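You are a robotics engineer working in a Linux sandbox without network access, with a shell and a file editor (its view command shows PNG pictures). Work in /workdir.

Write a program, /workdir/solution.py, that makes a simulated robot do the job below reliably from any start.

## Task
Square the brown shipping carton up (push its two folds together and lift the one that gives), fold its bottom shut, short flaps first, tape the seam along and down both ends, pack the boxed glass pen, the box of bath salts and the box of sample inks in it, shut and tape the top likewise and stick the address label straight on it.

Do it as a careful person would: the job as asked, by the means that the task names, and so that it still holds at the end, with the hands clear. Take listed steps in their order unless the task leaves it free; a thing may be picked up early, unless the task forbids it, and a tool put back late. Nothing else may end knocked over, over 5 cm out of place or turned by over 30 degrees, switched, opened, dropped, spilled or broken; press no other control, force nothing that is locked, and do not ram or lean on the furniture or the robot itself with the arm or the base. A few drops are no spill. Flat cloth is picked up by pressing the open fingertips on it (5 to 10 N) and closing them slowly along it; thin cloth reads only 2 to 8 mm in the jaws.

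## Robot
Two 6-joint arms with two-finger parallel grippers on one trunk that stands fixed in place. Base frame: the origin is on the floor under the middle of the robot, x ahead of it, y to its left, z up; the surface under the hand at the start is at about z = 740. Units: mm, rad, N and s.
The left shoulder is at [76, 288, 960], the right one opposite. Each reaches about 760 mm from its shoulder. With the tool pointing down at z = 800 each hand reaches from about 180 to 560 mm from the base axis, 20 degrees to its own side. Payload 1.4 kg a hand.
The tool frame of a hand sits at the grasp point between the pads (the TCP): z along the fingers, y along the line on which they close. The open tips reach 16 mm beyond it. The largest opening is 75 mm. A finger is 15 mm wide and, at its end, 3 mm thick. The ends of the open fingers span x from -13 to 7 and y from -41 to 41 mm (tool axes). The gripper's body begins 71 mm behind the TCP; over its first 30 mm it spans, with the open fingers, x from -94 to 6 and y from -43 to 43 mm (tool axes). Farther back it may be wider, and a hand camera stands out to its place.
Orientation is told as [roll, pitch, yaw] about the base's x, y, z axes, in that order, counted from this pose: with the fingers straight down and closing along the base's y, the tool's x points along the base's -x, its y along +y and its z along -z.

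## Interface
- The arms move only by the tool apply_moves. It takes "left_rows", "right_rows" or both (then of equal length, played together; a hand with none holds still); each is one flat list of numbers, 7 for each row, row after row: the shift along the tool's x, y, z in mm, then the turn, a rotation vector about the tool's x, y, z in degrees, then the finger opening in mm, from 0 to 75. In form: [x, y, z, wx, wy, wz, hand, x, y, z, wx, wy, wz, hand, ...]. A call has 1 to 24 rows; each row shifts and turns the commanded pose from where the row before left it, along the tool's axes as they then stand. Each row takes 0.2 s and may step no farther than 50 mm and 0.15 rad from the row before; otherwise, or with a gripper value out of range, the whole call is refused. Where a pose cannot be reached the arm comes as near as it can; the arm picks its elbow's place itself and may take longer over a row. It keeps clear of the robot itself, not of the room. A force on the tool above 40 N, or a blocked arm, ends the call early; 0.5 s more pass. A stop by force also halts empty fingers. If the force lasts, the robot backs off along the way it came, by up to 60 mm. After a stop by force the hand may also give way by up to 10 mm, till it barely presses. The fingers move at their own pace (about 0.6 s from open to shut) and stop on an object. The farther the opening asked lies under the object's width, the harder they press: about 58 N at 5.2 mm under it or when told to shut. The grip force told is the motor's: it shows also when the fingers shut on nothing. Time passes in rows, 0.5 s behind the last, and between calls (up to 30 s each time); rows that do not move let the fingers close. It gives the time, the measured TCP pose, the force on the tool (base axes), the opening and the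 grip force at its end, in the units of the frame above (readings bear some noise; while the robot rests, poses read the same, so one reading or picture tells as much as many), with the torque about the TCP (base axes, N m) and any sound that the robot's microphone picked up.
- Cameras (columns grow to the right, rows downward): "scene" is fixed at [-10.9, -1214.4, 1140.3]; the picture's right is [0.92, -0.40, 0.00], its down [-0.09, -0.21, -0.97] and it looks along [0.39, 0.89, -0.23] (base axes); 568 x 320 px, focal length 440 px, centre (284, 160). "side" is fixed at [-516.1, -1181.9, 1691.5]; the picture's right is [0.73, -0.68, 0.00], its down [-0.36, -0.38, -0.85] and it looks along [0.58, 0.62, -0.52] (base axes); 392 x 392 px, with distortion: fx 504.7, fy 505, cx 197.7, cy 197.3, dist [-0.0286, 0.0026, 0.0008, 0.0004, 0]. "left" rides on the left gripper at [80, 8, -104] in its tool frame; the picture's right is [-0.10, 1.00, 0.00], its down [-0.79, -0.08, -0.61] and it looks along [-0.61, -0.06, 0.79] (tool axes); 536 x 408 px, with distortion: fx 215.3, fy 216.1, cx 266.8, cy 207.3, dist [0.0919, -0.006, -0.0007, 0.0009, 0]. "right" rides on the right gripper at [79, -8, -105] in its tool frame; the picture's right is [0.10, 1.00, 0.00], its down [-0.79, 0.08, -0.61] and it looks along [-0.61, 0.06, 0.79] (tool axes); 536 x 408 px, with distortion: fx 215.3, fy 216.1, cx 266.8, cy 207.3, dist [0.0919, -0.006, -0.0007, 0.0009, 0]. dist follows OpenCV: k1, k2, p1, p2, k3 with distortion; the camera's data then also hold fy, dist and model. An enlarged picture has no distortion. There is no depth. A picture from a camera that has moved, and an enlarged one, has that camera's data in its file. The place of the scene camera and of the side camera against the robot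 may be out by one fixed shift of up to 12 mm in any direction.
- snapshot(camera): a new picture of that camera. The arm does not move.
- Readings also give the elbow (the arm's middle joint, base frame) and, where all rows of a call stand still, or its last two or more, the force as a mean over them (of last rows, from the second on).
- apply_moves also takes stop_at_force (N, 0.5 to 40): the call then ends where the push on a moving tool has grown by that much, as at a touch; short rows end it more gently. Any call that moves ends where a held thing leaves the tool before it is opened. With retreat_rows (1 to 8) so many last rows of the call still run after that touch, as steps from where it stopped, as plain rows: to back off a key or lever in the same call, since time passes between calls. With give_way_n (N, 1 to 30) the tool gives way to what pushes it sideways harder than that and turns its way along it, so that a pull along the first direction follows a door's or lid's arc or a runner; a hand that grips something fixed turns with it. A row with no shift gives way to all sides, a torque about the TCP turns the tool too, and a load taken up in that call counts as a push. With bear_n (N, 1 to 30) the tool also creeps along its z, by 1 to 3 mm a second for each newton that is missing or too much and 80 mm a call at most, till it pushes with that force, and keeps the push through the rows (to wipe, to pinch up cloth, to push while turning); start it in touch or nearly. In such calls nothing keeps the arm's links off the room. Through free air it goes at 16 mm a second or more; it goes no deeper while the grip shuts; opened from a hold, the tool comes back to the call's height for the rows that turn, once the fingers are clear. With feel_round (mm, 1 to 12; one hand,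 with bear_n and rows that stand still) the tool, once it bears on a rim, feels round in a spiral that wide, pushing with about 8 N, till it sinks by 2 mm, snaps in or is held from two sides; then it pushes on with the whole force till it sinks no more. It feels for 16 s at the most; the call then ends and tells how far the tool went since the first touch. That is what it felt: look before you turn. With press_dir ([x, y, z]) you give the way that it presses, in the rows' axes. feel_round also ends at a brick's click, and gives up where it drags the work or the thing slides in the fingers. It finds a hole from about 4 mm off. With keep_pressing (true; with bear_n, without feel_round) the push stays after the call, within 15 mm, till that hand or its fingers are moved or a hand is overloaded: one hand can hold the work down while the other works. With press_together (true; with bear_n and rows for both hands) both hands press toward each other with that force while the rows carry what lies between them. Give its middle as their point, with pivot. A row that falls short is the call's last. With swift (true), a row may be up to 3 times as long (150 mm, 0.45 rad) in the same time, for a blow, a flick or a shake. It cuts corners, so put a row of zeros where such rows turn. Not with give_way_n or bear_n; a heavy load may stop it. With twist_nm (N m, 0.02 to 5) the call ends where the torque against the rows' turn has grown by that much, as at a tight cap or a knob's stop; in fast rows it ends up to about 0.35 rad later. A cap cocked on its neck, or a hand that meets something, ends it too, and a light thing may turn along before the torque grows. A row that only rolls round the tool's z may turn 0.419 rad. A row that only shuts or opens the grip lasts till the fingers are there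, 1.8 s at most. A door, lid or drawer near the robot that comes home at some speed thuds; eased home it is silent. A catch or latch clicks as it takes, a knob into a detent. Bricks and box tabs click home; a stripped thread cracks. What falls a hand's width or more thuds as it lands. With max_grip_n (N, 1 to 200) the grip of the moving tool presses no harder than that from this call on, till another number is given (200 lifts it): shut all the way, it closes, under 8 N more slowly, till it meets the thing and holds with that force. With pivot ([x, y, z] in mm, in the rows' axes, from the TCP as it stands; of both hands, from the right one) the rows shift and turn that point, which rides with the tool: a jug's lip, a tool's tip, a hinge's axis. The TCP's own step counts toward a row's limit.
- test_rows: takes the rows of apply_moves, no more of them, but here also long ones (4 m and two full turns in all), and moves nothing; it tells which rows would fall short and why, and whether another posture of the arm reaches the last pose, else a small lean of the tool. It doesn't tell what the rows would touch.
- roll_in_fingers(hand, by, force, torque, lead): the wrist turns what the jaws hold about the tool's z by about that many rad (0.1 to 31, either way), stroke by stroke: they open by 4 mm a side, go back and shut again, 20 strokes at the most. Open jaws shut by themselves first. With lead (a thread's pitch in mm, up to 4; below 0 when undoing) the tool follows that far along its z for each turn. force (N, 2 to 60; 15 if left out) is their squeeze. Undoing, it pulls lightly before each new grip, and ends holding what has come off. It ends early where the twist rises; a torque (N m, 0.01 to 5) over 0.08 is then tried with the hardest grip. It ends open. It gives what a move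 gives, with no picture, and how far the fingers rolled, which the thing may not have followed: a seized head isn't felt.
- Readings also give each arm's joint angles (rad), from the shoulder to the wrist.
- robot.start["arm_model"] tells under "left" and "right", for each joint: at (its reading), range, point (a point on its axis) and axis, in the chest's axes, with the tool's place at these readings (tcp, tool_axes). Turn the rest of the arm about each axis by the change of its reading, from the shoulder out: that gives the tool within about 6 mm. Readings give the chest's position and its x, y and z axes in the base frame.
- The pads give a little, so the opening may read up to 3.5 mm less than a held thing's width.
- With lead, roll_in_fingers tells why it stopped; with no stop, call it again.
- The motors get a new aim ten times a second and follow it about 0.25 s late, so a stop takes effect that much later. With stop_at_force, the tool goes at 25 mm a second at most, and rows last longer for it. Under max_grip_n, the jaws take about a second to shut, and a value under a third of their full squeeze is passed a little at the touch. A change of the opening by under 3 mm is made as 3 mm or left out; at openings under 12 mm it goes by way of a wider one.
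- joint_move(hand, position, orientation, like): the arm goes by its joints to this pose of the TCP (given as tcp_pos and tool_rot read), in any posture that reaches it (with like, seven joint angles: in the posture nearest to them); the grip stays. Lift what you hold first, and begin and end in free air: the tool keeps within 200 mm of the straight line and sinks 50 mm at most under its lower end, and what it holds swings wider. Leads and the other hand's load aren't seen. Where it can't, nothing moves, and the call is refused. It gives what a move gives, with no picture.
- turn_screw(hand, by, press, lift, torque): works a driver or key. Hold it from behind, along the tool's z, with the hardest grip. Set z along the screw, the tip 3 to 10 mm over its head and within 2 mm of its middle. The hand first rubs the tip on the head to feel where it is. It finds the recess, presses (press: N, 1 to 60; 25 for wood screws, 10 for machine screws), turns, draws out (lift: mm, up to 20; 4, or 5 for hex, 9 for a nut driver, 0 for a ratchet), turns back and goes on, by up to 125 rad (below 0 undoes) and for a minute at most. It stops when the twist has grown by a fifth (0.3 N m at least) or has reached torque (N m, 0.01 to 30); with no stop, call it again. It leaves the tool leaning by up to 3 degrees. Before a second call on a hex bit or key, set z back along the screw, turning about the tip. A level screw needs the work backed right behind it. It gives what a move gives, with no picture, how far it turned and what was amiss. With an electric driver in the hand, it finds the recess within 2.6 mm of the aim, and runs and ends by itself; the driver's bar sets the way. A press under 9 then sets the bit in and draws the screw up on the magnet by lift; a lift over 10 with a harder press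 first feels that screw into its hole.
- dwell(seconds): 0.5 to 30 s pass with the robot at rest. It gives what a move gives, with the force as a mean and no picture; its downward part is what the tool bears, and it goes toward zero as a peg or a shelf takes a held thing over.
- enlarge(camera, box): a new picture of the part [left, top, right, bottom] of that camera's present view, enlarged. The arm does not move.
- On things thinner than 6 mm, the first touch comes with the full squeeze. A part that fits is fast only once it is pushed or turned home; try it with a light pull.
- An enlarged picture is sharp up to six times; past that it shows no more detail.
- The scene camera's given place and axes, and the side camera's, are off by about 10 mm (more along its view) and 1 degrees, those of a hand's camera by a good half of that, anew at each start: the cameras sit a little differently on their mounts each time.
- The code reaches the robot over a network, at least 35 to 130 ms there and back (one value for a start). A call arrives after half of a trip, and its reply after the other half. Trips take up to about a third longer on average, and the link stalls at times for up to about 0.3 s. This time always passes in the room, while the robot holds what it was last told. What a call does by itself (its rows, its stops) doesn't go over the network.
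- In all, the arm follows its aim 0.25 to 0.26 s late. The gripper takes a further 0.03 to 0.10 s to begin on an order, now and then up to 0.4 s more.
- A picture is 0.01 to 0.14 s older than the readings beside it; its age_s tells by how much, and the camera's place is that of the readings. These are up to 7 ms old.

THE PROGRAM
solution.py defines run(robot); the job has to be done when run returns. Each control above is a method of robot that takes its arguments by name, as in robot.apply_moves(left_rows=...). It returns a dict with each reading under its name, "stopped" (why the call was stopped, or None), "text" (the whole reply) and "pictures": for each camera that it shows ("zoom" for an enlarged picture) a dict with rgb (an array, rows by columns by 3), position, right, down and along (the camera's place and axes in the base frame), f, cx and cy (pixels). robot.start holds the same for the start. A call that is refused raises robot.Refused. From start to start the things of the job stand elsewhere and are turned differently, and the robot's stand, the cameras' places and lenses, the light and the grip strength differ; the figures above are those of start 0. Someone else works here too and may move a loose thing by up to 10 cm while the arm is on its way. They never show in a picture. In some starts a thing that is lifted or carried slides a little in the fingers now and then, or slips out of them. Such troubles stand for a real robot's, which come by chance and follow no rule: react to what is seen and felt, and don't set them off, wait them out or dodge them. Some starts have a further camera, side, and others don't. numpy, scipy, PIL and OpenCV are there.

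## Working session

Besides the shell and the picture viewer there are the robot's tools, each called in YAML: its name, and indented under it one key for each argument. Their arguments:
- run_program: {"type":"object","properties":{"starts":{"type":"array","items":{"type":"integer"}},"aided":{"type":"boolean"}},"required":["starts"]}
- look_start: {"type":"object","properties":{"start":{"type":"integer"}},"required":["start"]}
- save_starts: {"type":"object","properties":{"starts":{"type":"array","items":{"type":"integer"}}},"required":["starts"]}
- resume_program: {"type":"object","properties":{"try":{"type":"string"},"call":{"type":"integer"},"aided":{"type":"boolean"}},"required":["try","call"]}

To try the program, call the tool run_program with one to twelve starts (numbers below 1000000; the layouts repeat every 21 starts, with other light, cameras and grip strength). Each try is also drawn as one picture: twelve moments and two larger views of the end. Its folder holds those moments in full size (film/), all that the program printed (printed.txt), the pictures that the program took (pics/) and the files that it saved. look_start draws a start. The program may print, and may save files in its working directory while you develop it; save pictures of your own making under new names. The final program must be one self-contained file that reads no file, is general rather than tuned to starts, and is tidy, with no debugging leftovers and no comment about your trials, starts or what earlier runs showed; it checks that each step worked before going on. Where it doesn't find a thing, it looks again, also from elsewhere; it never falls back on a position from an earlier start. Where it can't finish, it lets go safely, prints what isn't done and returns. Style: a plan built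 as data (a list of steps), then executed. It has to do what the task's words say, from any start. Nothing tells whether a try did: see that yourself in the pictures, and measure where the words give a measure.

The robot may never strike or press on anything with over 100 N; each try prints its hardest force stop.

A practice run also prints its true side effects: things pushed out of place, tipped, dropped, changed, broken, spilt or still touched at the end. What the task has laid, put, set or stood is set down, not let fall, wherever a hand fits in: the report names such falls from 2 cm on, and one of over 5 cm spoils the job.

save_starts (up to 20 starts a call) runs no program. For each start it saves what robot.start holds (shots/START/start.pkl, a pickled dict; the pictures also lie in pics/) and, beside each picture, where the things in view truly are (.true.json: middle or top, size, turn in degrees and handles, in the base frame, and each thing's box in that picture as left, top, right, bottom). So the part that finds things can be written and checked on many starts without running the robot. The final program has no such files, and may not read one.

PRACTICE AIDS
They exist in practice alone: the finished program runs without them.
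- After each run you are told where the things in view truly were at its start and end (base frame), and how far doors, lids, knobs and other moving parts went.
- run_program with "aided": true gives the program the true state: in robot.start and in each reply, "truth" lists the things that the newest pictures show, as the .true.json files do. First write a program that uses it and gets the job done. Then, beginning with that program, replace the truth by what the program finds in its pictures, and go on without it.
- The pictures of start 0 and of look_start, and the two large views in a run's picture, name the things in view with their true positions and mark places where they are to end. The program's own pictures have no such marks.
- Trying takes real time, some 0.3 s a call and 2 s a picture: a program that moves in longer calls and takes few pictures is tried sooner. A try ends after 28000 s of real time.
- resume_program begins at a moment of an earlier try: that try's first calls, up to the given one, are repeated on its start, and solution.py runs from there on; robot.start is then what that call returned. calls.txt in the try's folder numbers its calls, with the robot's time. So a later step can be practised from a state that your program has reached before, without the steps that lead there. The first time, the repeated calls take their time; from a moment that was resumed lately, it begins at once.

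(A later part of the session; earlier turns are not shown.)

```bash
cd /workdir && cat src/handling.py
```

```text
# ----------------------------------------------------------------------------------------------------------------------
# Handling the carton with the fingertips
# ----------------------------------------------------------------------------------------------------------------------


def downward_turns(count=90, rolls=16):
    """Orientations of a tool, spread evenly from straight down to a little above level."""
    k = np.arange(count) + 0.5
    heights, bearings = -1 + 1.15 * k / count, k * np.pi * (3 - np.sqrt(5))
    ways = np.column_stack([np.sqrt(1 - heights ** 2) * np.cos(bearings), np.sqrt(1 - heights ** 2) * np.sin(bearings), heights])
    return np.array([axes(way, Z) @ rot(Z, roll) for way in ways for roll in np.arange(rolls) * 360 / rolls])


ANY_TURN = downward_turns()
TABLE_TOP = Box(pose(), [0, -2000, 0], [2000, 2000, TABLE])


def touching(point, normal, turns):
    """For each orientation, the tool's pose with which the fingertips touch a surface at this point."""
    depth = (-(normal @ turns) @ TIP_CORNERS.T).max(axis=-1)
    return poses_of(point + depth[..., None] * normal - turns @ TIP, turns)


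def fingertip_layers(points, normals, lean, flat_side=0.35, weight=1.0):
    """The poses with which closed fingertips may touch each of these points, leaning by so much at most, and their costs."""
    leans, grippy = np.degrees(np.arccos(-normals @ ANY_TURN[:, :, 2].T)), -normals @ ANY_TURN[:, :, 0].T < flat_side
    return dict(layers=[touching(point, normal, ANY_TURN) for point, normal in zip(points, normals)],
                costs=np.where(grippy & (leans < lean), weight * (leans / 60) ** 2, np.inf))


def paired_turns(rolls, leans):
    """Orientations with which both open fingertips touch a face that looks along y, and which may follow which."""
    turns = np.array([rot(Y, roll) @ axes(-Y, X) @ rot(Y, lean) for roll in rolls for lean in leans])
    roll, lean = np.divmod(np.arange(len(turns)), len(leans))
    return turns, (roll[:, None] == roll) & (np.abs(lean[:, None] - lean) <= 2), np.tile(leans, len(rolls))


Carry = namedtuple("Carry", "ways grips pushes end")
Bend = namedtuple("Bend", "ways bed phases")
Fold = namedtuple("Fold", "ways flaps angles creasing creases")
Creasing = namedtuple("Creasing", "last place radii moments")
Touch = namedtuple("Touch", "tip tilt force", defaults=[0 * Z])
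Hold = namedtuple("Hold", "corner left right")
Phase = namedtuple("Phase", "holds settle wait", defaults=[False, 0])

SET = 0.6                                                         # the share of a bend that a crease keeps
CREASINGS = {SHORT_WALLS: Creasing(148, 0, ([0, 90, 148], [62, 56, 38]), ([0, 17, 60, 90, 150], [0, 350, 370, 260, 170])),
             LONG_WALLS: Creasing(90, -20, ([0, 90], [60, 54]), ([0, 14, 25, 55, 70, 90], [0, 350, 430, 430, 340, 260]))}


def at_folds(corner, share=1.0, left_off=(0, 0, 0), right_off=(0, 0, 0)):
    """The left fingertips on the table at the left fold, and the right ones pushing the right fold toward them."""
    sine, cosine, beyond = np.sin(np.radians(corner)), np.cos(np.radians(corner)), max(corner - 90, 0)
    fold = np.array([LENGTH / 2 + WIDTH * cosine + BOARD * sine + 5 - beyond / 15, 0, WIDTH * sine - 3.2 + beyond / 10])
    force = share * np.interp(corner, [5, 8, 12, 20, 30, 45, 60, 90], [24, 22, 19, 14, 10, 7, 5, 4])
    push, down = force * unit(fold + LENGTH / 2 * X), (2 + 0.15 * force) * (not np.any(left_off))
    return Hold(corner, Touch(np.add([-117, 0, 1], left_off), np.interp(corner, [60, 100], [45, 57]), push * [1, 1, 0] - down * Z),
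                Touch(fold + right_off, np.interp(corner, [0, 30, 80, 110], [0, -10, -10, 8]), -push))


def on_top(corner, along=0.0, down=0.0, above=0.0, left_off=(0, 0, 0)):
    """The right fingertips on the upper wall of the lying carton, and the left ones at its left fold or beside it."""
    top = rot(Y, -corner) @ X * WIDTH + [20, 0, 2 * BOARD + above]
    return Hold(corner, at_folds(max(corner, 100), 0.3, left_off).left, Touch(top, -12, np.array([-along, 0, -down])))


ASIDE = (-115, 0, 170)


def raising(corner):
    """The phases that push the two folds together until the walls lean past upright, and let them spring back."""
    def beyond(*angles):
        return [at_folds(max(angle, corner)) for angle in angles]
    return [Phase([at_folds(corner, 0, (-18, 0, 40), (15, 0, 48)), at_folds(corner, 0, (-7, 0, 0.5), (10, 0, 0))], settle=True),
            Phase([at_folds(corner, 0)] + beyond(2, 5, 8, 13)),
            Phase(beyond(19, 24, 30, 42, 54)),
            Phase(beyond(66, 78, 90, 100, 108, 116), wait=12),
            Phase([at_folds(104, 0), at_folds(90, 0), at_folds(76, 0), at_folds(62, 0, right_off=(10, 0, 0)),
                   at_folds(62, 0, right_off=(15, 0, 50))])]


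def overbending(corner, wait=15):
    """The phases that take the walls from their resting angle to their stop, from where they spring back square."""
    return [Phase([on_top(corner, above=25)], settle=True),
            Phase([on_top(corner), on_top(corner, 1, 3), on_top((corner + 90) / 2, 1.5, 3.5), on_top(90, 2, 4),
                   on_top(100, 1.5, 5), on_top(110, 1, 6)]),
            Phase([on_top(110, 1, 6, left_off=off) for off in ((-18, 0, 14), (-50, 0, 70), ASIDE)]),
            Phase([on_top(angle, 0, 6, left_off=ASIDE) for angle in (120, 128, 136)], wait=wait),
            Phase([on_top(angle, 0, down, left_off=ASIDE) for angle, down in ((125, 4), (114, 3), (102, 2), (90, 1))]
                  + [on_top(90, above=30, left_off=ASIDE)])]


class Handling:
    """What the two hands do with the carton."""

    def __init__(self, rig):
        self.rig, self.carton, self.guesses, self.bent = rig, None, [], []

    def place_carton(self, carton):
        self.carton = carton
        self.rig.obstacles["carton"] = carton.boxes()

    def expect(self, carton, *alternatives, bent=()):
        """Notes what the carton should be like after the next action, what else it may be like, and which flaps are bent."""
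        self.guesses, self.bent = [carton, self.carton, *alternatives], bent

    def has_room(self, stages):
        """Whether the carton keeps clear of all other things in these stages."""
        points = np.vstack([box.skeleton() for stage in stages for box in stage.boxes()])
        points = np.vstack([points] + [points * [1, 1, 0] + Z * (TABLE + height) for height in (15, 74)])
        return all(box.distance(points).min() > 12 for box in self.rig.besides("carton"))

    def go_to(self, ways, grips=None):
        """Takes the hands through free air to where their ways begin."""
        self.rig.fingers(grips or dict.fromkeys(ways, 0))
        self.rig.gather({arm: way.qs[0] for arm, way in ways.items()})
        self.rig.settle(*ways, within=1.2)
        self.note("arrived")

    def plan_touches(self, tracks, stages, away=(20, 20), **limits):
        """Ways for the closed fingertips along rows of points and normals, from and to a little off the surface."""
        wishes, touched = {}, [[TABLE_TOP, *stage.boxes()] for stage in stages[:1] + stages + stages[-1:]]
        for arm, track in tracks.items():
            points, normals = np.array([track[0], *track, track[-1]]).swapaxes(0, 1)
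            points[[0, -1]] += np.c_[list(away)] * normals[[0, -1]]
            wishes[arm] = dict(**fingertip_layers(points, normals, **limits), grip=0, ignore=("carton", "table"), room=4, touched=touched)
        return self.rig.plan_both(wishes)

    def plan_slide(self, carton, goal):
        """How two fingertips drag the flat carton to another site, or None."""
        stages = [carton] + [carton.copy(frame) for frame in line([carton.frame, goal.frame], 40, 8)]
        tracks = {arm: np.array([apply(bed_of(stage), spot) for stage in stages]) for arm, spot in zip(self.rig.arms, ([-40, 0, 9], [190, 0, 12.5]))}
        ways = self.has_room(stages[2:]) and self.plan_touches({arm: [(point, Z) for point in track] for arm, track in tracks.items()}, stages, lean=30)
        return Carry(ways, None, {arm: unit(track[-1] - track[0] + 1e-6) for arm, track in tracks.items()}, stages[-1]) if ways else None

    def slide(self, plan):
        rig, ways = self.rig, plan.ways
        self.expect(plan.end)
        self.go_to(ways)
        rig.straight({arm: way.poses[[1, 1]] for arm, way in ways.items()}, {arm: [0 * Z, -5 * Z] for arm in ways}, rows=3)
        rig.straight({arm: way.poses[2:-1] for arm, way in ways.items()}, {arm: 1.7 * plan.pushes[arm] - 5 * Z for arm in ways}, step=10)
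        self.place_carton(plan.end)
        rig.straight({arm: way.poses[-2:] for arm, way in ways.items()}, rows=3)

    def plan_bending(self, carton, phases):
        """How both hands' closed fingertips go through the holds of these phases on the lying carton, or None."""
        def hand(touch, pitch):
            turned = bed[:3, :3] @ rot(X, pitch) @ axes(rot(Y, -touch.tilt) @ -Z, -Y)
            return pose(apply(bed, touch.tip) - turned @ TIP, turned)
        bed, holds, pitches = bed_of(carton), [hold for phase in phases for hold in phase.holds], np.arange(-24, 49, 12)
        stages = [lying_carton(bed, hold.corner) for hold in holds]
        ways = self.has_room(stages[::2]) and self.rig.plan_both({
            arm: dict(layers=[[hand(getattr(hold, arm.name), pitch) for pitch in pitches] for hold in holds], costs=(pitches / 40) ** 2,
                      links=np.abs(pitches[:, None] - pitches) <= 12, grip=0, ignore=("carton", "table"), room=2,
                      touched=[[TABLE_TOP, *stage.boxes()] for stage in stages])
            for arm in self.rig.arms})
        return Bend(ways, bed, phases) if ways else None

    def bend(self, plan):
        """Takes the fingertips through the phases, and checks that the carton keeps up with them."""
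        rig, (ways, bed, phases), done = self.rig, plan, 0
        self.expect(*(lying_carton(bed, corner) for corner in (phases[-1].holds[-1].corner + 3, 78, 48, 32, 16)))
        self.go_to(ways)
        for phase in phases:
            part, done = slice(done, done + len(phase.holds)), done + len(phase.holds)
            thrusts = {arm: [bed[:3, :3] @ getattr(hold, arm.name).force for hold in phase.holds] for arm in ways}
            rig.straight({arm: way.poses[part] for arm, way in ways.items()}, thrusts, rows=4)
            self.place_carton(lying_carton(bed, phase.holds[-1].corner))
            self.note("bent", phase.holds[-1].corner)
            if phase.settle:
                rig.settle(rig.right, within=0.6)
            if max(gap(arm.tool, arm.target)[0] for arm in ways) > 28:
                raise Trouble("the fingertips have slipped off the carton")
            if phase.wait:
                rig.call("dwell", seconds=phase.wait)

    def plan_tumble(self, carton, goal):
        """How the hands lift the carton between its short walls, turn it about its long axis and set it down, or None.

        The left hand's open fingertips turn it; it pivots on the closed fingertips of the right."""
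        rig = self.rig
        frames = [carton.copy(frame).rested().frame for frame in line([carton.frame, goal.frame], 70, 15)]
        frames = [carton.frame] * 2 + [shifted(frame, 20 * Z) for frame in [carton.frame] + frames] + frames[-1:] * 2
        stages = [carton.copy(frame) for frame in frames]
        faces = {arm: np.array([stage.wall(carton.short_wall(arm.side)) for stage in stages]) @ pose(Y * BOARD / 2) for arm in rig.arms}
        for face in faces.values():
            face[[0, -1]] = face[[0, -1]] @ pose(22 * Y)
        turns, links, leans = paired_turns(np.arange(0, 360, 15), np.arange(-21, 29, 7))
        scene = dict(ignore=("carton",), touched=[stage.boxes() for stage in stages])
        ways = self.has_room(stages[2:-1]) and rig.plan_both({
            rig.left: dict(layers=faces[rig.left][:, None] @ touching(0 * Y, Y, turns), costs=(leans / 25) ** 2, links=links, grip=75, **scene),
            rig.right: dict(**fingertip_layers(faces[rig.right][:, :3, 3], faces[rig.right][:, :3, 1], 38), grip=0, **scene)})
        pushes = {arm: -face[:, :3, 1] for arm, face in faces.items()}
        return Carry(ways, {rig.left: 75, rig.right: 0}, pushes, stages[-1]) if ways else None

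    def tumble(self, plan, force=7.0):
        rig, (ways, grips, pushes, end) = self.rig, plan
        self.expect(end, self.carton.at(end.site))
        self.go_to(ways, grips)
        rig.straight({arm: shifted(way.poses[1], 2 * pushes[arm][1]) for arm, way in ways.items()}, rows=5)
        rig.straight({arm: way.poses[1] for arm, way in ways.items()}, {arm: force * pushes[arm][1] for arm in ways}, rows=4)
        self.note("clamped")
        rig.straight({arm: way.poses[2:-1] for arm, way in ways.items()}, {arm: force * pushes[arm][2:-1] for arm in ways}, step=12, degrees=3)
        self.note("carried")
        self.place_carton(end)
        rig.straight({arm: way.poses[-2:] for arm, way in ways.items()}, rows=4)

    def plan_push(self, carton, goal):
        """How two fingertips push the standing carton toward another site, or None.

        They turn it by opposite corners of its short walls, or shove it crosswise by a long wall."""
        stages = [carton] + [carton.copy(frame) for frame in line([carton.frame, goal.frame], 40, 12)]
        turning, across = goal.site[2] - carton.site[2], apply(inv(seam_of(carton)), goal.frame[:3, 3])[1]
        tracks = {}
        for arm in self.rig.arms:
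            if abs(turning) < 10 < abs(across):
                normal = -np.sign(across) * Y
                point = (WIDTH / 2 + BOARD) * normal - 75 * arm.side * X
            else:
                normal = -arm.side * X
                point = (LENGTH / 2 + BOARD) * normal + 55 * np.sign(turning) * np.cross(Z, normal)
            tracks[arm] = [(apply(seam, point - 42 * Z), seam[:3, :3] @ normal) for seam in map(seam_of, stages)]
        ways = self.has_room(stages[1:]) and self.plan_touches(tracks, stages, lean=70, flat_side=1, weight=2)
        return Carry(ways, None, None, stages[-1]) if ways else None

    def push(self, plan):
        rig, ways = self.rig, plan.ways
        self.expect(plan.end)
        self.go_to(ways)
        rig.straight({arm: way.poses[1:-1] for arm, way in ways.items()}, step=6, degrees=3)
        rig.settle(*ways)
        self.note("pushed")
        self.place_carton(plan.end)
        rig.straight({arm: way.poses[-1] for arm, way in ways.items()}, step=10)

    def plan_folding(self, carton, walls):
        """How the closed fingertips fold the upper flaps of the short or the long walls, or None."""
        creasing, end = CREASINGS[walls], carton.up
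        flaps = {arm: (carton.short_wall(arm.side) if walls == SHORT_WALLS else carton.long_wall(arm.side), end) for arm in self.rig.arms}
        start = min(min(carton.flaps[flap] for flap in flaps.values()), 80)
        angles = np.linspace(start, creasing.last, 2 + int((creasing.last - start) / 18))
        stages = [carton.folded(walls, end, angle) for angle in angles]
        tracks = {arm: [(apply(face, [creasing.place * arm.side, BOARD / 2, np.interp(angle, *creasing.radii)]), face[:3, 1])
                        for angle in angles for face in [carton.flap(*flap, angle)]] for arm, flap in flaps.items()}
        ways = self.plan_touches(tracks, stages, away=(14, 0), lean=80, flat_side=1, weight=4)
        return ways and Fold(ways, flaps, angles, creasing, {arm: carton.flap(*flap, 0) for arm, flap in flaps.items()})

    def push_flaps(self, plan, angle, thrusts):
        """Takes the fingertips to where the flaps have this angle. The thrusts are given in the flaps' frames."""
        place = np.interp(angle, plan.angles, np.arange(len(plan.angles)))
        k = min(int(place), len(plan.angles) - 2)
        turns = {arm: crease[:3, :3] @ rot(X, angle) for arm, crease in plan.creases.items()}
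        self.rig.straight({arm: blend(way.poses[k + 1], way.poses[k + 2], place - k) for arm, way in plan.ways.items()},
                          {arm: turns[arm] @ thrusts[arm] for arm in turns}, rows=2)
        return turns

    def fold(self, plan, hold=4):
        """Folds two flaps toward each other step by step, holds them for their creases to set, and lets them spring back.

        Tells whether they went all the way."""
        (start, last), walls = plan.angles[[0, -1]], [wall for wall, _ in plan.flaps.values()]
        self.expect(self.carton.folded(walls, self.carton.up, SET * last), bent=list(plan.flaps.values()))
        self.go_to(plan.ways)
        extras = {arm: np.zeros(3) for arm in plan.ways}
        self.push_flaps(plan, start, extras)
        for angle in [*np.linspace(start, last, int((last - start) / 7))[1:], *[last] * hold]:
            moment = np.interp(angle - start, *plan.creasing.moments)
            for _ in range(4):
                thrusts = {arm: extra - Y * moment / np.interp(angle, *plan.creasing.radii) for arm, extra in extras.items()}
                turns = self.push_flaps(plan, angle, thrusts)
                lags = {arm: arm.lag() for arm in extras}
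                extras = {arm: np.clip(extras[arm] + 0.6 * lags[arm][1] @ turns[arm], -9, 9) for arm in extras}
                worst = max(np.linalg.norm(error) for error, _ in lags.values())
                if worst < (4 if angle == last else 7):
                    break
            if worst > 14:
                break
            if angle == last:
                self.rig.call("dwell", seconds=2)
        self.note("folded", angle)
        for back, share in zip(np.linspace(angle, max(SET * angle - 6, start), 5)[1:], (0.6, 0.3, 0.1, 0)):
            self.push_flaps(plan, back, {arm: share * thrust for arm, thrust in thrusts.items()})
        self.place_carton(self.carton.folded(walls, self.carton.up, max(SET * angle, start)))
        self.rig.straight({arm: shifted(arm.target, 22 * unit(Z + (crease[:3, :3] @ rot(X, back))[:, 1])) for arm, crease in plan.creases.items()})
        return worst < 14
```

```bash
cd /workdir && cat src/rig.py
```

```text
# ----------------------------------------------------------------------------------------------------------------------
# Moving and looking
# ----------------------------------------------------------------------------------------------------------------------

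TRUNK = [Box(pose(), [-200, -400, 740], [164, 400, 905]), Box(pose(), [-120, -55, 800], [0, 55, 1800])]
PARKED = {"left": np.array([0.12, -0.3, 1.95, 1.15, 1.57, 0]), "right": np.array([-0.4, -0.2, 1.9, 1.2, 1.57, 0])}
JOINT_WEIGHTS = np.array([1.0, 1, 0.8, 0.5, 0.4, 0.25])
Way = namedtuple("Way", "poses qs picks cost")


def joint_line(a, b, step=0.04):
    return np.linspace(a, b, 2 + int(np.abs(b - a).max() / step))[1:]


def between(ours, theirs):
    """For rows of two sets of balls, how near they come to each other."""
    (a, a_radii), (b, b_radii) = ours, theirs
    squares = (a ** 2).sum(-1)[:, :, None] + (b ** 2).sum(-1)[:, None] - 2 * a @ b.transpose(0, 2, 1)
    return (np.sqrt(np.maximum(squares, 0)) - a_radii[:, None] - b_radii).min(axis=(1, 2))


class Rig:
    """Both arms, their cameras and the things that they must keep clear of."""

    def __init__(self, robot):
        self.robot = robot
        self.left, self.right = self.arms = [Arm(name, robot.start) for name in HANDS]
        self.obstacles, self.heard = {}, ""
        self.random = np.random.default_rng(0)

    def other(self, arm):
        return self.right if arm is self.left else self.left

    def besides(self, *names):
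        """The boxes of all obstacles but these."""
        return [box for name, boxes in self.obstacles.items() if name not in names for box in boxes]

    @contextmanager
    def without(self, *names):
        """For planning, lets these obstacles be gone for a while."""
        obstacles, self.obstacles = self.obstacles, {name: boxes for name, boxes in self.obstacles.items() if name not in names}
        try:
            yield
        finally:
            self.obstacles = obstacles

    def call(self, name, **arguments):
        try:
            reply = getattr(self.robot, name)(**arguments)
        except self.robot.Refused as refusal:
            raise Trouble(f"the robot refused {name}: {refusal}") from refusal
        self.heard += " ".join(re.findall(r"heard:.*", reply["text"]))
        if "left_tcp_pos" in reply:
            for arm in self.arms:
                arm.read(reply)
        return reply

    def look(self, arm, at=None, span=None):
        """A picture of the hand's camera, or one enlarged to so many mm around a point."""
        if at is None:
            picture = Picture(self.call("snapshot", camera=arm.name)["pictures"][arm.name])
        else:
            seen = apply(inv(arm.tool @ arm.camera), at)
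            (u, v), half = arm.lens.project(seen)[0], np.clip(arm.lens.focal[0] * span / 2 / seen[2], 34, 200)
            u, v = np.clip(u, 1.3 * half, arm.lens.width - 1.3 * half), np.clip(v, half, arm.lens.height - half)
            box = [int(k) for k in (u - 1.3 * half, v - half, u + 1.3 * half, v + half)]
            picture = Picture(self.call("enlarge", camera=arm.name, box=box)["pictures"]["zoom"])
        return self.placed(arm, picture)

    def watch(self, arm, points, distances, elevations=(35, 80), bearings=(-180, 180)):
        """A picture of these points, from a free posture that shows them well.

        Distances, elevations and bearings are the ranges in which the camera may be, from the points' middle."""
        middle, other = np.mean(points, axis=0), self.other(arm)
        far, up, about, roll, above = self.random.uniform(*np.transpose([distances, elevations, bearings, (-180, 180), (5, 28)]), (3000, 5)).T
        eyes = middle + far[:, None] * (spun(Z, np.radians(about)) @ spun(Y, -np.radians(up)))[..., 0]
        tools = arm.aimed(eyes, middle, roll, above)
        qs, slack = arm.chain.inverse(tools)
        qs, cameras = qs[slack > 0.05], tools[slack > 0.05] @ arm.camera
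        seen = (points - cameras[:, None, :3, 3]) @ cameras[:, :3, :3]
        lens = arm.lens
        lens.hidden = arm.own_mask(lens)
        shown = lens.clear(lens.project(seen.reshape(-1, 3))).reshape(seen.shape[:2]) & (seen[..., 2] > 15)
        centres, radii = other.balls(other.goal)
        balls = (centres - cameras[:, None, :3, 3]) @ cameras[:, :3, :3]
        shown &= ((balls ** 2).sum(axis=2)[:, None] - np.maximum(unit(seen) @ balls.swapaxes(1, 2), 0) ** 2 > radii ** 2).all(axis=2)
        costs = np.linalg.norm((qs - arm.goal) * JOINT_WEIGHTS, axis=1) - 10 * shown.mean(axis=1) + far[slack > 0.05] / 300
        qs = qs[np.argsort(costs)[:150]]
        for q in qs[self.clearance(arm, qs) > 25][:3] if len(qs) else ():
            try:
                self.travel(arm, q)
                return self.look(arm)
            except Trouble:
                continue
        return self.look(arm)

    def placed(self, arm, picture):
        picture.arm, picture.bent, picture.tool = arm, arm.bent, arm.tool
        picture.frame, other = picture.tool @ arm.camera, self.other(arm)
        ours, theirs = (np.column_stack([centres[0], radii]) for centres, radii in (arm.balls(arm.q), other.balls(other.q)))
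        picture.cover(arm.own_mask(picture), np.vstack([ours[:9], theirs]))
        grey = picture.find_grey()
        picture.grey = arm.grey = arm.grey if grey is None else grey
        return picture

    def play(self, paths, pushes=None, **options):
        """Moves arms through rows of joint angles, together. Tells whether they went all the way."""
        count, pushes = max(len(path) for path in paths.values()), pushes or {}
        rows, states = {arm: [] for arm in paths}, {arm: [] for arm in paths}
        for k in range(count):
            aims = {}
            for arm, path in paths.items():
                q = path[min(k, len(path) - 1)]
                arm.way = np.where(np.abs(q - arm.goal) > 1e-3, np.sign(q - arm.goal), arm.way)
                if arm in pushes:
                    arm.push = pushes[arm][min(k, len(pushes[arm]) - 1)]
                arm.goal, aims[arm] = q, arm.aim(q)
            parts = 1 + int(max(max(np.divide(gap(arm.sent, aims[arm]), (49, 8.4))) for arm in paths))
            for arm in paths:
                start = arm.sent
                for part in range(parts):
                    aim = blend(start, aims[arm], (part + 1) / parts)
                    step, arm.sent = inv(arm.sent) @ aim, aim
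                    rows[arm].append([*step[:3, 3], *np.degrees(logm(step[:3, :3])), arm.grip])
                    states[arm].append((arm.sent, arm.goal, arm.push))
        for done in range(0, len(next(iter(rows.values()))), 24):
            batch = {arm.name + "_rows": np.ravel(rows[arm][done:done + 24]).tolist() for arm in paths}
            reply = self.call("apply_moves", **batch, **options)
            short = dict(re.findall(r"(left|right) hand out of reach\D*(\d+)", reply["text"]))
            if reply["stopped"] or short:
                for arm in paths:
                    if reply["stopped"] or arm.name in short:
                        arm.resume()
                    else:
                        arm.sent, arm.goal, arm.push = states[arm][done + min(map(int, short.values())) - 1]
            if any(arm.weight and arm.width < 10 for arm in paths):
                raise Trouble("a hand has lost what it held")
            if reply["stopped"] or short:
                return False
        return True

    def align(self, arm):
        """In free air, makes sure that the robot's commanded pose is the one that the arm's model holds."""
        arm.relax()
        arm.goal = arm.q
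        arm.sent = arm.aim(arm.goal)
        angles = Rotation.from_matrix(arm.sent[:3, :3] @ DOWN.T).as_euler("xyz")
        self.call("joint_move", hand=arm.name, position=arm.sent[:3, 3].tolist(), orientation=angles.tolist(),
                  like=np.insert(arm.angles, 2, 0).tolist())

    def settle(self, *arms, within=2.0, at=TIP, rounds=3):
        """Corrects the aims until the tools have come to where they are wanted. Tells whether nothing is in their way."""
        def miss(arm):
            return max(np.linalg.norm(apply(arm.tool, at) - apply(arm.target, at)), gap(arm.tool, arm.target)[1] / 0.7)

        for _ in range(rounds):
            before = {arm: (miss(arm), arm.lead) for arm in arms if miss(arm) > within}
            if not before:
                break
            for arm in before:
                error = arm.goal - arm.q
                error[np.abs(error) < 1e-3] = 0
                arm.lead = np.clip(arm.lead + 0.9 * error, -0.35, 0.35)
                arm.way = np.where(error != 0, np.sign(error), arm.way)
            self.play({arm: [arm.goal] for arm in before})
            if any(miss(arm) > max(5, 0.7 * was) for arm, (was, _) in before.items()):
                for arm, (_, lead) in before.items():
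                    arm.lead = lead
                return False
        return True

    def fingers(self, openings, **options):
        for arm, opening in openings.items():
            arm.grip = float(opening)
        return self.play({arm: [arm.goal] * 4 for arm in openings}, **options)

    def straight(self, goals, thrusts=None, step=25.0, degrees=6.0, rows=1, at=TIP, **options):
        """Moves tools together along straight lines, each to a pose or through a list of poses.

        Thrusts are the forces with which the point "at" of a tool shall push when it gets to these poses."""
        point = {arm: pose(at[arm] if isinstance(at, dict) else at) for arm in goals}
        keys = {arm: np.array([arm.target, *np.reshape(poses, (-1, 4, 4))]) @ point[arm] for arm, poses in goals.items()}
        count = len(next(iter(keys.values()))) - 1
        marks = [k + (part + 1) / parts for k in range(count)
                 for parts in [max(rows, *(len(line(poses[k:k + 2], step, degrees)) for poses in keys.values()))]
                 for part in range(parts)]
        paths, pushes = {}, {}
        for arm, poses in keys.items():
            legs = [int(np.ceil(mark)) - 1 for mark in marks]
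            paths[arm] = arm.follow([blend(poses[k], poses[k + 1], mark - k) for k, mark in zip(legs, marks)] @ inv(point[arm]))
            if paths[arm] is None:
                raise Trouble(f"the {arm.name} arm cannot follow its way")
            forces = np.vstack([arm.thrust, np.broadcast_to((thrusts or {}).get(arm, np.zeros(3)), (count, 3))])
            pushes[arm] = [arm.bend_for(q, forces[k] + (mark - k) * (forces[k + 1] - forces[k]), point[arm][:3, 3])
                           for q, k, mark in zip(paths[arm], legs, marks)]
            arm.thrust = forces[-1]
        return self.play(paths, pushes, **options)

    def clearance(self, arm, qs, ignore=(), grip=None, other=None, touched=(), thrust=None):
        """For rows of joint angles, how near the arm and its load come to anything.

        The other arm counts where it stands, or at the given angles; ignore names obstacles, "table" or "arm".
        The touched boxes count as well, but not for the fingertips, which push with the given thrust."""
        centres, radii = arm.balls(qs, grip)
        room = np.full(len(centres), 200.0)
        if "table" not in ignore:
            room = np.minimum(room, (centres[..., 2] - radii - TABLE).min(axis=1))
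        for box in TRUNK:
            room = np.minimum(room, (box.distance(centres[:, 4:]) - radii[4:]).min(axis=1))
        shoulder = np.linalg.norm(centres[:, 15:, None] - centres[:, None, :4], axis=-1) - radii[15:, None] - radii[:4]
        room = np.minimum(room, shoulder.min(axis=(1, 2)) - 10)
        for box in self.besides(*ignore):
            room = np.minimum(room, (box.distance(centres) - radii).min(axis=1))
        for box in touched:
            apart = box.distance(centres[:, :-8]) - radii[:-8]
            room = np.minimum(room, (apart + np.where(radii[:-8] < 8.5, 8, 0)).min(axis=1))
        if "arm" not in ignore:
            partner = self.other(arm)
            room = np.minimum(room, between((centres, radii), partner.balls(partner.goal if other is None else other)) - 8)
            theirs = partner.commanded_balls(partner.goal + partner.push if other is None else other)
            for aims in [qs] if thrust is None else [qs, qs + arm.bend_for(qs, thrust)]:
                room = np.minimum(room, between(arm.commanded_balls(aims, grip), theirs))
        return room

    def plan(self, arm, layers, costs=0.0, links=None, touched=None, others=None, room=5.0, **scene):
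        """Finds the best row of poses, one out of each layer, or None.

        Links tell which choice may follow which; else any that differs little may. For each layer, touched gives
        boxes that only the fingertips may come near, and others the other arm's angles."""
        layers = np.asarray(layers)
        qs, slack = (a.reshape(layers.shape[:2] + a.shape[1:]) for a in arm.chain.inverse(layers))
        price = np.where(slack > 0, costs + 60 * np.maximum(0.3 - slack, 0) ** 2, np.inf)
        alive, totals, parents = [], None, []
        for k in range(len(layers)):
            here = np.flatnonzero(np.isfinite(price[k]))
            if k and len(here):
                steps = np.abs(qs[k, here, None] - qs[k - 1, alive[-1]])
                allowed = steps.max(axis=2) < 0.9
                if links is not None:
                    allowed &= links[np.ix_(here, alive[-1])]
                ways = np.where(allowed, totals + 6 * (steps ** 2).sum(axis=2), np.inf)
                here, ways = here[allowed.any(axis=1)], ways[allowed.any(axis=1)]
            if not len(here):
                return None
            free = self.clearance(arm, qs[k, here], other=None if others is None else others[k],
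                                  touched=touched[k] if touched else (), **scene)
            good = free >= room
            if not good.any():
                return None
            totals = price[k, here[good]] + 0.01 * np.maximum(25 - free[good], 0) ** 2
            if k:
                totals += ways[good].min(axis=1)
                parents.append(ways[good].argmin(axis=1))
            alive.append(here[good])
        picks = [np.argmin(totals)]
        for parent in parents[::-1]:
            picks.insert(0, parent[picks[0]])
        picks = [options[pick] for options, pick in zip(alive, picks)]
        rows = np.arange(len(layers))
        return Way(layers[rows, picks], qs[rows, picks], picks, totals.min())

    def choose(self, arm, ways, costs=0.0, **options):
        """The best of several rows of poses, or None."""
        return self.plan(arm, np.swapaxes(ways, 0, 1), np.divide(costs, len(ways[0])), np.eye(len(ways), dtype=bool), **options)

    def plan_both(self, wishes):
        """Ways for both arms that keep clear of each other, or None. The wishes are the arguments of plan."""
        best = None
        for leader, follower in (self.arms, self.arms[::-1]):
            one = self.plan(leader, **{**wishes[leader], "ignore": (*wishes[leader].get("ignore", ()), "arm")})
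            if one is None:
                return None
            with leader.supposing(grip=wishes[leader]["grip"]):
                two = self.plan(follower, **wishes[follower], others=one.qs)
            if two is not None and (best is None or one.cost + two.cost < sum(way.cost for way in best.values())):
                best = {leader: one, follower: two}
        return best

    def route(self, arm, goal, ignore=(), margin=22.0):
        """A way through free air from where the arm stands to these joint angles, or None."""
        start = arm.goal
        ends = np.array([start, goal])
        near_ends = np.minimum(self.clearance(arm, ends, ignore) - 2, margin)
        weight = JOINT_WEIGHTS

        def free(a, b):
            qs = joint_line(a, b)
            away = np.abs((qs[:, None] - ends) * weight).sum(axis=2)
            return (self.clearance(arm, qs, ignore) >= np.minimum(margin, (near_ends + 40 * away).min(axis=1))).all()

        def grow(tree, towards, reach):
            nodes, parents = tree
            k = np.argmin((((np.array(nodes) - towards) * weight) ** 2).sum(axis=1))
            distance = np.linalg.norm((towards - nodes[k]) * weight)
            new = nodes[k] + (towards - nodes[k]) * min(1, reach / max(distance, 1e-9))
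            if not free(nodes[k], new):
                return None
            nodes.append(new)
            parents.append(k)
            return new

        def branch(tree):
            k, nodes = len(tree[0]) - 1, []
            while k >= 0:
                nodes.append(tree[0][k])
                k = tree[1][k]
            return nodes

        way = [start, goal] if free(start, goal) else None
        trees = [([start], [-1]), ([goal], [-1])]
        for n in range(1500):
            if way:
                break
            towards = start + (goal - start) * self.random.random() + self.random.normal(0, 0.25 + n / 1200, 6) / np.sqrt(weight)
            new = grow(trees[n % 2], np.clip(towards, arm.chain.low, arm.chain.high), self.random.uniform(0.08, 0.5))
            if new is not None and grow(trees[1 - n % 2], new, 9) is not None:
                way = branch(trees[0])[::-1] + branch(trees[1])[1:]
        if not way:
            return None
        if len(way) > 2:
            way = [start] + [q for a, b in zip(way, way[1:]) for q in joint_line(a, b, 0.2)]
            for _ in range(40):
                i, j = np.sort(self.random.integers(0, len(way), 2))
                if j > i + 1 and free(way[i], way[j]):
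                    way = way[:i + 1] + list(joint_line(way[i], way[j], 0.2)) + way[j + 1:]
        return np.array([q for a, b in zip(way, way[1:]) for q in joint_line(a, b, 0.02)])

    def travel(self, arm, goal, ignore=(), pace=1.0):
        """Takes the arm through free air to a pose or to joint angles."""
        if np.ndim(goal) == 2:
            (goal,), (slack,) = arm.chain.inverse(goal)
            if slack < -0.03:
                raise Trouble(f"a pose is out of the {arm.name} arm's reach")
        for _ in range(3):
            way = self.route(arm, goal, ignore)
            if way is None:
                break
            tools = arm.chain.motions(np.vstack([arm.goal, way]))[:, 5] @ arm.chain.tool
            lengths = [max(np.divide(gap(a, b), (38, 6.8))) for a, b in zip(tools, tools[1:])]
            lengths = np.maximum(lengths, np.abs(np.diff(np.vstack([arm.goal, way]), axis=0)).max(axis=1) / 0.16) / pace
            marks = np.r_[0, np.cumsum(lengths)]
            stops = np.linspace(0, marks[-1], 2 + int(marks[-1]))[1:]
            rows = np.column_stack([np.interp(stops, marks, column) for column in np.vstack([arm.goal, way]).T])
            arm.relax()
            if self.play({arm: rows}):
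                return
            self.withdraw(arm)
        raise Trouble(f"the {arm.name} arm finds no free way")

    def park(self, arm):
        """Takes an arm out of the way."""
        if np.abs(arm.goal - PARKED[arm.name]).max() > 0.1:
            self.travel(arm, PARKED[arm.name])

    def gather(self, goals):
        """Takes the arms to their joint angles, first the one that the other leaves more room for."""
        def room(arm):
            return between(arm.balls(joint_line(arm.goal, goals[arm])), self.other(arm).balls(self.other(arm).goal)).min()
        order = sorted(goals, key=room, reverse=True)
        if len(order) > 1 and room(order[0]) < 35:
            self.park(order[1])
        for arm in order:
            self.travel(arm, goals[arm])

    def withdraw(self, arm):
        """Ends all pushing, and backs the hand off from what it may touch."""
        arm.goal = arm.q
        arm.relax()
        self.play({arm: [arm.goal] * 2})
        if self.clearance(arm, arm.goal)[0] < 20:
            back = -arm.target[:3, 2]
            ways = [line([arm.target, shifted(arm.target, 45 * unit(way))], 15) for way in (back, back + Z, Z, back + 0.3 * Z + arm.side * Y)]
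            ways = [qs for qs in map(arm.follow, ways) if qs is not None]
            if ways:
                self.play({arm: max(ways, key=lambda qs: self.clearance(arm, qs).sum())})
```

```bash
cd /workdir && cat src/carton.py && cat tools/dry.py tools/dr.sh && cat dev/aid.py
```

```text
# ----------------------------------------------------------------------------------------------------------------------
# The carton
# ----------------------------------------------------------------------------------------------------------------------

LENGTH, WIDTH, HEIGHT, FLAP, BOARD = 230.0, 150.0, 111.0, 76.0, 3.5
WALLS = ("front", "right", "back", "left")
SHORT_WALLS, LONG_WALLS = ("left", "right"), ("front", "back")
TOP, SIDE, BOTTOM = 1, 0, -1


class Carton:
    """The carton's frame lies in its middle, x toward its right wall and z toward its top.

    The corner angle is 0 when it is flat and 90 when it is square; a flap's angle is 0 in line with its wall
    and 90 when it is shut."""

    def __init__(self, frame, corner=90.0, flaps=None):
        self.frame, self.corner = frame, corner
        self.flaps = dict(flaps or {(wall, end): 0.0 for wall in WALLS for end in (TOP, BOTTOM)})

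    def copy(self, frame=None, corner=None):
        return Carton(self.frame if frame is None else frame, self.corner if corner is None else corner, self.flaps)

    @property
    def up(self):
        """What is uppermost: its top, a side or its bottom."""
        return int(round(self.frame[2, 2]))

    @property
    def site(self):
        """Where its middle is, and how far its length is turned from the robot's right."""
        return np.array([*self.frame[:2, 3], wrap(heading(self.frame[:, 0]) + 90)])

    def at(self, site, up=None):
        """The same carton at another site, or with another part uppermost."""
        up = self.up if up is None else up
        return self.copy(flat(*site) @ pose(r=axes(up * Z if up else X, -Y))).rested()

    def folded(self, walls, end, angle):
        """The same carton with the flaps of these walls at an angle."""
        return Carton(self.frame, self.corner, {**self.flaps, **{(wall, end): angle for wall in walls}})

    def wall(self, name):
        """The frame in the middle of a wall's board, with y pointing out of the carton and z toward its top."""
        across = rot(Z, -self.corner)[:, 0]
        middle, turned = {"front": (-across * WIDTH / 2, 0), "right": (X * LENGTH / 2, -self.corner),
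                          "back": (across * WIDTH / 2, 180), "left": (-X * LENGTH / 2, 180 - self.corner)}[name]
        return self.frame @ pose(middle, rot(Z, turned)) @ pose(Y * BOARD / 2)

    def flap(self, name, end, angle=None):
        """The frame in the middle of a flap's crease, with y on its outer side and z toward its free edge."""
        angle = self.flaps[name, end] if angle is None else angle
        height = HEIGHT / 2 - (BOARD if name in SHORT_WALLS else 0)
        return self.wall(name) @ pose(Z * end * height, np.diag([end, 1.0, end]) @ rot(X, angle))

    def short_wall(self, side):
        """The short wall on the robot's left (1) or right (-1)."""
        return max(SHORT_WALLS, key=lambda name: side * self.wall(name)[1, 3])

    def long_wall(self, side):
        """The long wall that is farther from the robot (1) or nearer (-1)."""
        return max(LONG_WALLS, key=lambda name: side * self.wall(name)[0, 3])

    def panels(self):
        """A box for each wall and flap."""
        boxes = {}
        for name in WALLS:
            half = np.array([WIDTH, BOARD, HEIGHT - 2 * BOARD] if name in SHORT_WALLS else [LENGTH, BOARD, HEIGHT]) / 2
            boxes[name] = Box(self.wall(name), -half, half)
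            for end in (TOP, BOTTOM):
                boxes[name, end] = Box(self.flap(name, end), [3 - half[0], -BOARD / 2, 0], [half[0] - 3, BOARD / 2, FLAP])
        return boxes

    def boxes(self):
        return list(self.panels().values())

    def corners(self):
        return np.vstack([box.corners() for box in self.boxes()])

    def rested(self):
        """The same carton, lowered or raised on to the table."""
        return self.copy(shifted(self.frame, Z * (TABLE - self.corners()[:, 2].min())))


def lying_carton(bed, corner):
    """The carton on its front wall, whose middle is at a frame on the table, with its x along the frame's."""
    across = WIDTH / 2 * rot(Y, -corner)[:, 0]
    return Carton(bed @ pose(across + BOARD * Z, axes(Y, X)), corner)


def bed_of(carton):
    """The frame on the table under the middle of the lying carton's front wall."""
    return flat(*apply(carton.frame, rot(Z, -carton.corner)[:, 0] * -WIDTH / 2)[:2], carton.site[2] - 90)


def seam_of(carton):
    """The frame in the middle of the standing carton's upper face, with x along the seam to the robot's right."""
    return flat(*carton.site[:2], carton.site[2] - 90, carton.frame[2, 3] + (HEIGHT + BOARD) / 2)
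"""dry run of solution.py (dev build) on an ideal robot with stubbed sight: python3 tools/dry.py START [why]"""
import sys,pickle,os,glob,time,json
os.environ['OMP_NUM_THREADS']=os.environ['OPENBLAS_NUM_THREADS']='1'
import numpy as np
N=int(sys.argv[1]); os.makedirs(f'/tmp/dry/{N}',exist_ok=True); os.chdir(f'/tmp/dry/{N}'); open('log.txt','w')
exec(compile(open('/workdir/solution.py').read(),'solution.py','exec'))
RESUME=max(f for f in glob.glob('/workdir/runs/*/ck_*_s3.pkl') if int(f.split('_start')[1].split('/')[0])%21==N)[14:]; STOP_AFTER=int(os.environ.get('STOP',99))
SWEPT=[]
class Dry:
    class Refused(Exception): pass
    def __init__(s,n): s.start=pickle.load(open(f'/workdir/shots/0/start.pkl','rb')); s.start.pop('truth',None); s.t=0
    def reply(s):
        r=dict(stopped=None,text='heard: rip, snap',time=s.t)
        for a in JOB.rig.arms:
            m=a.goal-a.offset(a.goal,a.errors); m=m-a.sag(m); T=a.motors.forward(m); j=np.zeros(7); j[JOINTS]=m
            r.update({a.name+'_tcp_pos':T[:3,3],a.name+'_tool_rot':Rotation.from_matrix(T[:3,:3]@DOWN.T).as_euler('xyz'),a.name+'_joint angles':j,a.name+'_contact_force':np.zeros(3),a.name+'_torque':np.zeros(3),a.name+'_grip_width':a.grip or (TAKING[0].width if TAKING else JOB.carrying.loads[a].width if a in JOB.carrying.loads else 0)})
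            c,rad=a.balls(a.goal); low=c[0,:,2]-rad<TABLE+70; SWEPT.append((getattr(JOB,'next',0),a.name,c[0][low],rad[low]))
        return r
    def apply_moves(s,**k): s.t+=.5+.2*len(k.get('left_rows') or k.get('right_rows'))/7; return s.reply()
    def joint_move(s,**k): return s.reply()
    def dwell(s,seconds): s.t+=seconds; return s.reply()
    def snapshot(s,camera): return dict(stopped=None,text='',pictures={camera:s.start['pictures'][camera]})
TAKING=[]
@wrap_method(Carrying,'take')
def _(real,self,arm,thing,grasp):
    TAKING[:]=[thing]; log('  take',arm.name,thing.name,thing.frame[:2,3],round(heading(thing.frame[:,0])),'tool z',(thing.frame@grasp)[:3,2].round(2).tolist())
    try: real(self,arm,thing,grasp)
    finally: TAKING.clear()
@wrap_method(Carrying,'set_down')
def _(real,self,arm,frame): log('  put',frame[:2,3],round(heading(frame[:,0]))); real(self,arm,frame)
@wrap_method(Rig,'watch')
def _(real,self,arm,points,*a):
    p=real(self,arm,points,*a); s=p.shows(points).mean()
    if s<.95: log('  poor view',arm.name,round(s,2),a)
    return p
_rig_of=begin
def begin(robot,name):
    job=_rig_of(robot,name)
    for a in job.rig.arms: a.calibrate(a.errors)
    return job
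RNG=np.random.default_rng(N)
def _measure(self,guesses,flaps=()):
    for arm in self.rig.arms: self.rig.watch(arm,guesses[0].corners(),(290,400),(40,75))
    c=guesses[0]; c=c.at(c.site+RNG.normal(0,[4,4,1.5])); log('  seen',brief(c)); return c
Sight.measure=_measure; Sight.relook=lambda s,a,t:True; Sight.grasp_of=lambda s,a,t:t.grasp; Sight.inside=lambda *a:True
_taped=Sight.taped; Sight.taped=lambda s,c:(_taped(s,c),True)[1]
found_near=lambda th,ps,f,r:f
record=lambda *a,**k:None
if len(sys.argv)>2: WHY[0]=True
DRY=True; t0=time.time(); d=Dry(N); run(d); print(N,'dry: robot s',round(d.t),'cpu s',round(time.time()-t0)); pickle.dump((SWEPT,JOB.sites),open('swept.pkl','wb'))
#!/bin/bash
# dr.sh N... : dry runs, two at a time, short report
cd /workdir
printf "%s\n" "$@" | xargs -P 2 -I{} sh -c 'timeout 550 python3 tools/dry.py {} why > /tmp/dry_{}.txt 2>&1'
for n in "$@"; do echo "[$n] $(grep -o "sites .*" /tmp/dry/$n/log.txt)"; uniq /tmp/dry_$n.txt | tail -${T:-5} | cut -c1-170; done
# ---- development: logging, checkpoints, truth as a safety net ----
RESUME=None; STOP_AFTER=None; AID=True; JOB=None; PEEK=True
TK={'pen':'pen','bath salts':'bath_salts','inks':'sample_inks','tape gun':'red_tape_gun','label':'address_label'}
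def carton_of(t):
    if 'c' in t: return flat(*t['c']['centre'][:2],t['c']['yaw'])
    w=t.get('c_back_wall') or t['c_right_wall']; yaw=heading(-np.array(w['axis']))-90
    T=flat(*w['pivot'][:2],yaw); return T@pose([-265 if 'c_back_wall' in t else -115,0,0])
def aided(): return bool(TAP.truth) and not globals().get('DRY') and hasattr(JOB,'G')
def tframe(th,like=None):
    t=TAP.truth.get(TK[th.name])
    if t is None: return None
    f=JOB.G@pose(t['centre'],rot(Z,t['yaw']+90*(th.name=='label')))
    if like is not None and th.name!='tape gun' and f[:3,0]@like[:3,0]<0: f=nudged(f,[0,0,180])
    return f
def brief(c): return f"{c.site.round(1).tolist()} up{c.frame[2,2]:.2f} c{c.corner:.1f} "+' '.join(str([int(round(c.flaps[w,e])) for w in WALLS]).replace(' ','') for e in (-1,1))
def _note(self,tag,*more):
    if globals().get('DRY'): return
    rig=JOB.rig; t=TAP.truth.get('address_label')
    log('  .',tag,*[np.round(np.array(m,float),1).tolist() for m in more],*[f"{a.name[0]}{apply(a.tool,TIP)-apply(a.target,TIP)}" for a in rig.arms],'|',brief(truth_carton(G=JOB.G)) if aided() else '',
        *([t['centre'],t['yaw'],t['tilt'],t['foot_top_z']] if t and isinstance(self,Labelling) else []))
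    if PEEK and tag in ('arrived','label taken','laid','pinned','dabbed','lowered'):
        for a in rig.arms: rig.look(a)
for _c in (Handling,Taping,Packing,Labelling,Job): _c.note=_note
def record(kind,**d):
    os.makedirs('cases',exist_ok=True); dump(dict(kind=kind,G=getattr(JOB,'G',None),truth=TAP.truth,others={k:v for k,v in JOB.rig.obstacles.items()},table=JOB.sight.table,**d),f'cases/{TAP.n:04d}_{kind}.pkl')
def wrap_method(cls,name):
    def deco(f):
        real=getattr(cls,name); setattr(cls,name,lambda self,*a,**k: f(real,self,*a,**k))
    return deco
@wrap_method(Sight,'measure')
def _(real,self,guesses,flaps=()):
    n=len(LOOKS); t0=time.process_time()
    if aided() and AID:
        pictures=[self.rig.watch(arm,guesses[0].corners(),(290,400),(40,75)) for arm in self.rig.arms]
        c=self.carton_in(pictures,guesses)
        if c: c.flaps.update({flap:flap_angle(pictures,c,flap) for flap in flaps})
    else:
        try: c=real(self,guesses,flaps)
        except Trouble: c=None
    t=truth_carton(G=JOB.G) if aided() else None
    record('carton',looks=LOOKS[n:],guesses=guesses,flaps=flaps,found=c,true=t)
    log('  seen',c and brief(c),f'cpu{time.process_time()-t0:.0f}')
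    if t is not None:
        ok=c is not None and c.up==t.up and np.abs(c.site-t.site).max()<8 and abs(c.corner-t.corner)<4 and max(abs(c.flaps[k]-t.flaps[k]) for k in t.flaps)<8
        log('  true',brief(t),'' if ok else 'BAD')
        if not ok and AID: c=t.at(t.site) if abs(t.frame[2,2]-t.up)<.02 else t
    if c is None: raise Trouble('the carton is not found')
    return c
def _against_truth(self,thing,what):
    f=tframe(thing,thing.frame) if aided() else None
    if f is None: return log('  '+what,thing.name,thing.frame[:2,3],round(heading(thing.frame[:,0])))
    d=inv(f)@thing.frame; bad=np.linalg.norm(d[:2,3])>9 or abs(heading(d[:,0]))>6
    log('  '+what,thing.name,thing.frame[:2,3],round(heading(thing.frame[:,0])),'err',d[:3,3],round(heading(d[:,0]),1),'tilt',TAP.truth[TK[thing.name]]['tilt'],'BAD'*int(bad))
    if bad and AID and TAP.truth[TK[thing.name]]['n']==TAP.n: self.place(thing,thing.lying(*f[:2,3],heading(f[:,0])))
@wrap_method(Sight,'search')
def _(real,self,thing,pictures=()):
    n=len(LOOKS); before=thing.frame
    try: real(self,thing,pictures)
    except Trouble:
        log('  search FAILED',thing.name)
        if not (aided() and AID): raise
        f=tframe(thing); self.place(thing,thing.lying(*f[:2,3],heading(f[:,0])))
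    record('search',looks=[p.n for p in pictures]+LOOKS[n:],name=thing.name,before=before,found=thing.frame); _against_truth(self,thing,'search')
@wrap_method(Sight,'relook')
def _(real,self,arm,thing):
    n=len(LOOKS); before=thing.frame; r=real(self,arm,thing)
    record('relook',looks=LOOKS[n:n+1],name=thing.name,before=before,found=thing.frame); _against_truth(self,thing,f'relook {int(r)}'); return r
@wrap_method(Sight,'grasp_of')
def _(real,self,arm,thing):
    n=len(LOOKS); g=real(self,arm,thing); d=thing.grasp@inv(g); record('grasp',looks=LOOKS[n:],name=thing.name,before=thing.grasp,found=g)
    t=TAP.truth.get(TK[thing.name]) if aided() else None
    log('  grasp',thing.name,'unseen' if g is thing.grasp else '',d[:3,3],np.degrees(logm(d[:3,:3])),'w',arm.width,*(['true-old',apply(JOB.G,t['centre'])-(arm.tool@inv(thing.grasp))[:3,3],'true-new',apply(JOB.G,t['centre'])-(arm.tool@inv(g))[:3,3],t['tilt']] if t else []))
    if t and AID and np.linalg.norm(apply(JOB.G,t['centre'])-(arm.tool@inv(g))[:3,3])>np.linalg.norm(apply(JOB.G,t['centre'])-(arm.tool@inv(thing.grasp))[:3,3])+4: log('  grasp BAD'); return thing.grasp
    return g
@wrap_method(Sight,'taped')
def _(real,self,carton):
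    n=len(LOOKS); r=real(self,carton); record('taped',looks=LOOKS[n:],carton=carton,found=r); log('  taped',r); return r or (aided() and AID)
@wrap_method(Sight,'inside')
def _(real,self,arm,thing,carton):
    n=len(LOOKS); r=real(self,arm,thing,carton); record('inside',looks=LOOKS[n:],carton=carton,name=thing.name,before=thing.frame,found=r)
    f=tframe(thing) if aided() else None
    if f is None: log('  inside',thing.name,r); return r
    d=inv(floor_of(truth_carton(G=JOB.G)))@f; log('  inside',thing.name,r,d[:3,3],round(wrap(heading(d[:,0]),180)),TAP.truth[TK[thing.name]]['tilt'])
    return (np.abs(d[:2,3]).max()<75 and d[2,3]<100) if AID else r
@wrap_method(Job,'survey')
def _(real,self):
    self.G=self.calibration.carton@inv(carton_of(TAP.truth)) if TAP.truth else np.eye(4)
    log('  calib',self.calibration.place,*[a.errors[:11] for a in self.rig.arms]); real(self)
    log('  table',self.sight.table[:2,3],round(heading(self.sight.table[:,0]),1),'board',self.rig.obstacles['room'][0].frame[:2,3])
@wrap_method(Job,'choose_sites')
def _(real,self):
    real(self); log('  sites',{k:v.tolist() for k,v in self.sites.items()},self.slants)
@wrap_method(Job,'labelled')
def _(real,self):
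    r=real(self)
    if self.label_laid: log('  labelled',r,TAP.truth.get('address_label'))
    return r
_print0=print
def print(*a,**k):
    if 'file' not in k and 'TAP' in globals(): log('PRINT',*a)
    _print0(*a,**k)
_work0=work
def work(job,step):
    k=(PLAN+TIDYING).index(step); log('STEP',k,step.name); t0=time.process_time(); ok=_work0(job,step)
    log('  end',ok,f'cpu{time.process_time()-t0:.0f}'); job.next=k+1
    if k>=2: job.calibration.views=[]
    if ok and k>=2 and not globals().get('DRY'): checkpoint(job,f's{k+1}')
    if (not ok and STOP_ON_FAIL) or k==STOP_AFTER: raise StopIteration
    return ok
STOP_ON_FAIL=True
_run0=run; _Job0=Job.__init__
def run(robot):
    global JOB
    job=begin(robot,RESUME)
    for steps in (PLAN,TIDYING): steps[:]=[s._replace(do=getattr(Job,s.do.__name__),done=getattr(Job,s.done.__name__)) for s in steps]
    def init(self,robot):
        global JOB
        JOB=self
        if job: self.slants={}; vars(self).update(vars(job))
        else: _Job0(self,robot)
    Job.__init__=init
    if job:
        _w=globals()['work']; globals()['work']=lambda j,s: (PLAN+TIDYING).index(s)<job.next or _w(j,s)
    try: _run0(TAP)
    except StopIteration: print('stopped after step',JOB.next-1)
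    except Exception: print(traceback.format_exc()[-900:])
```

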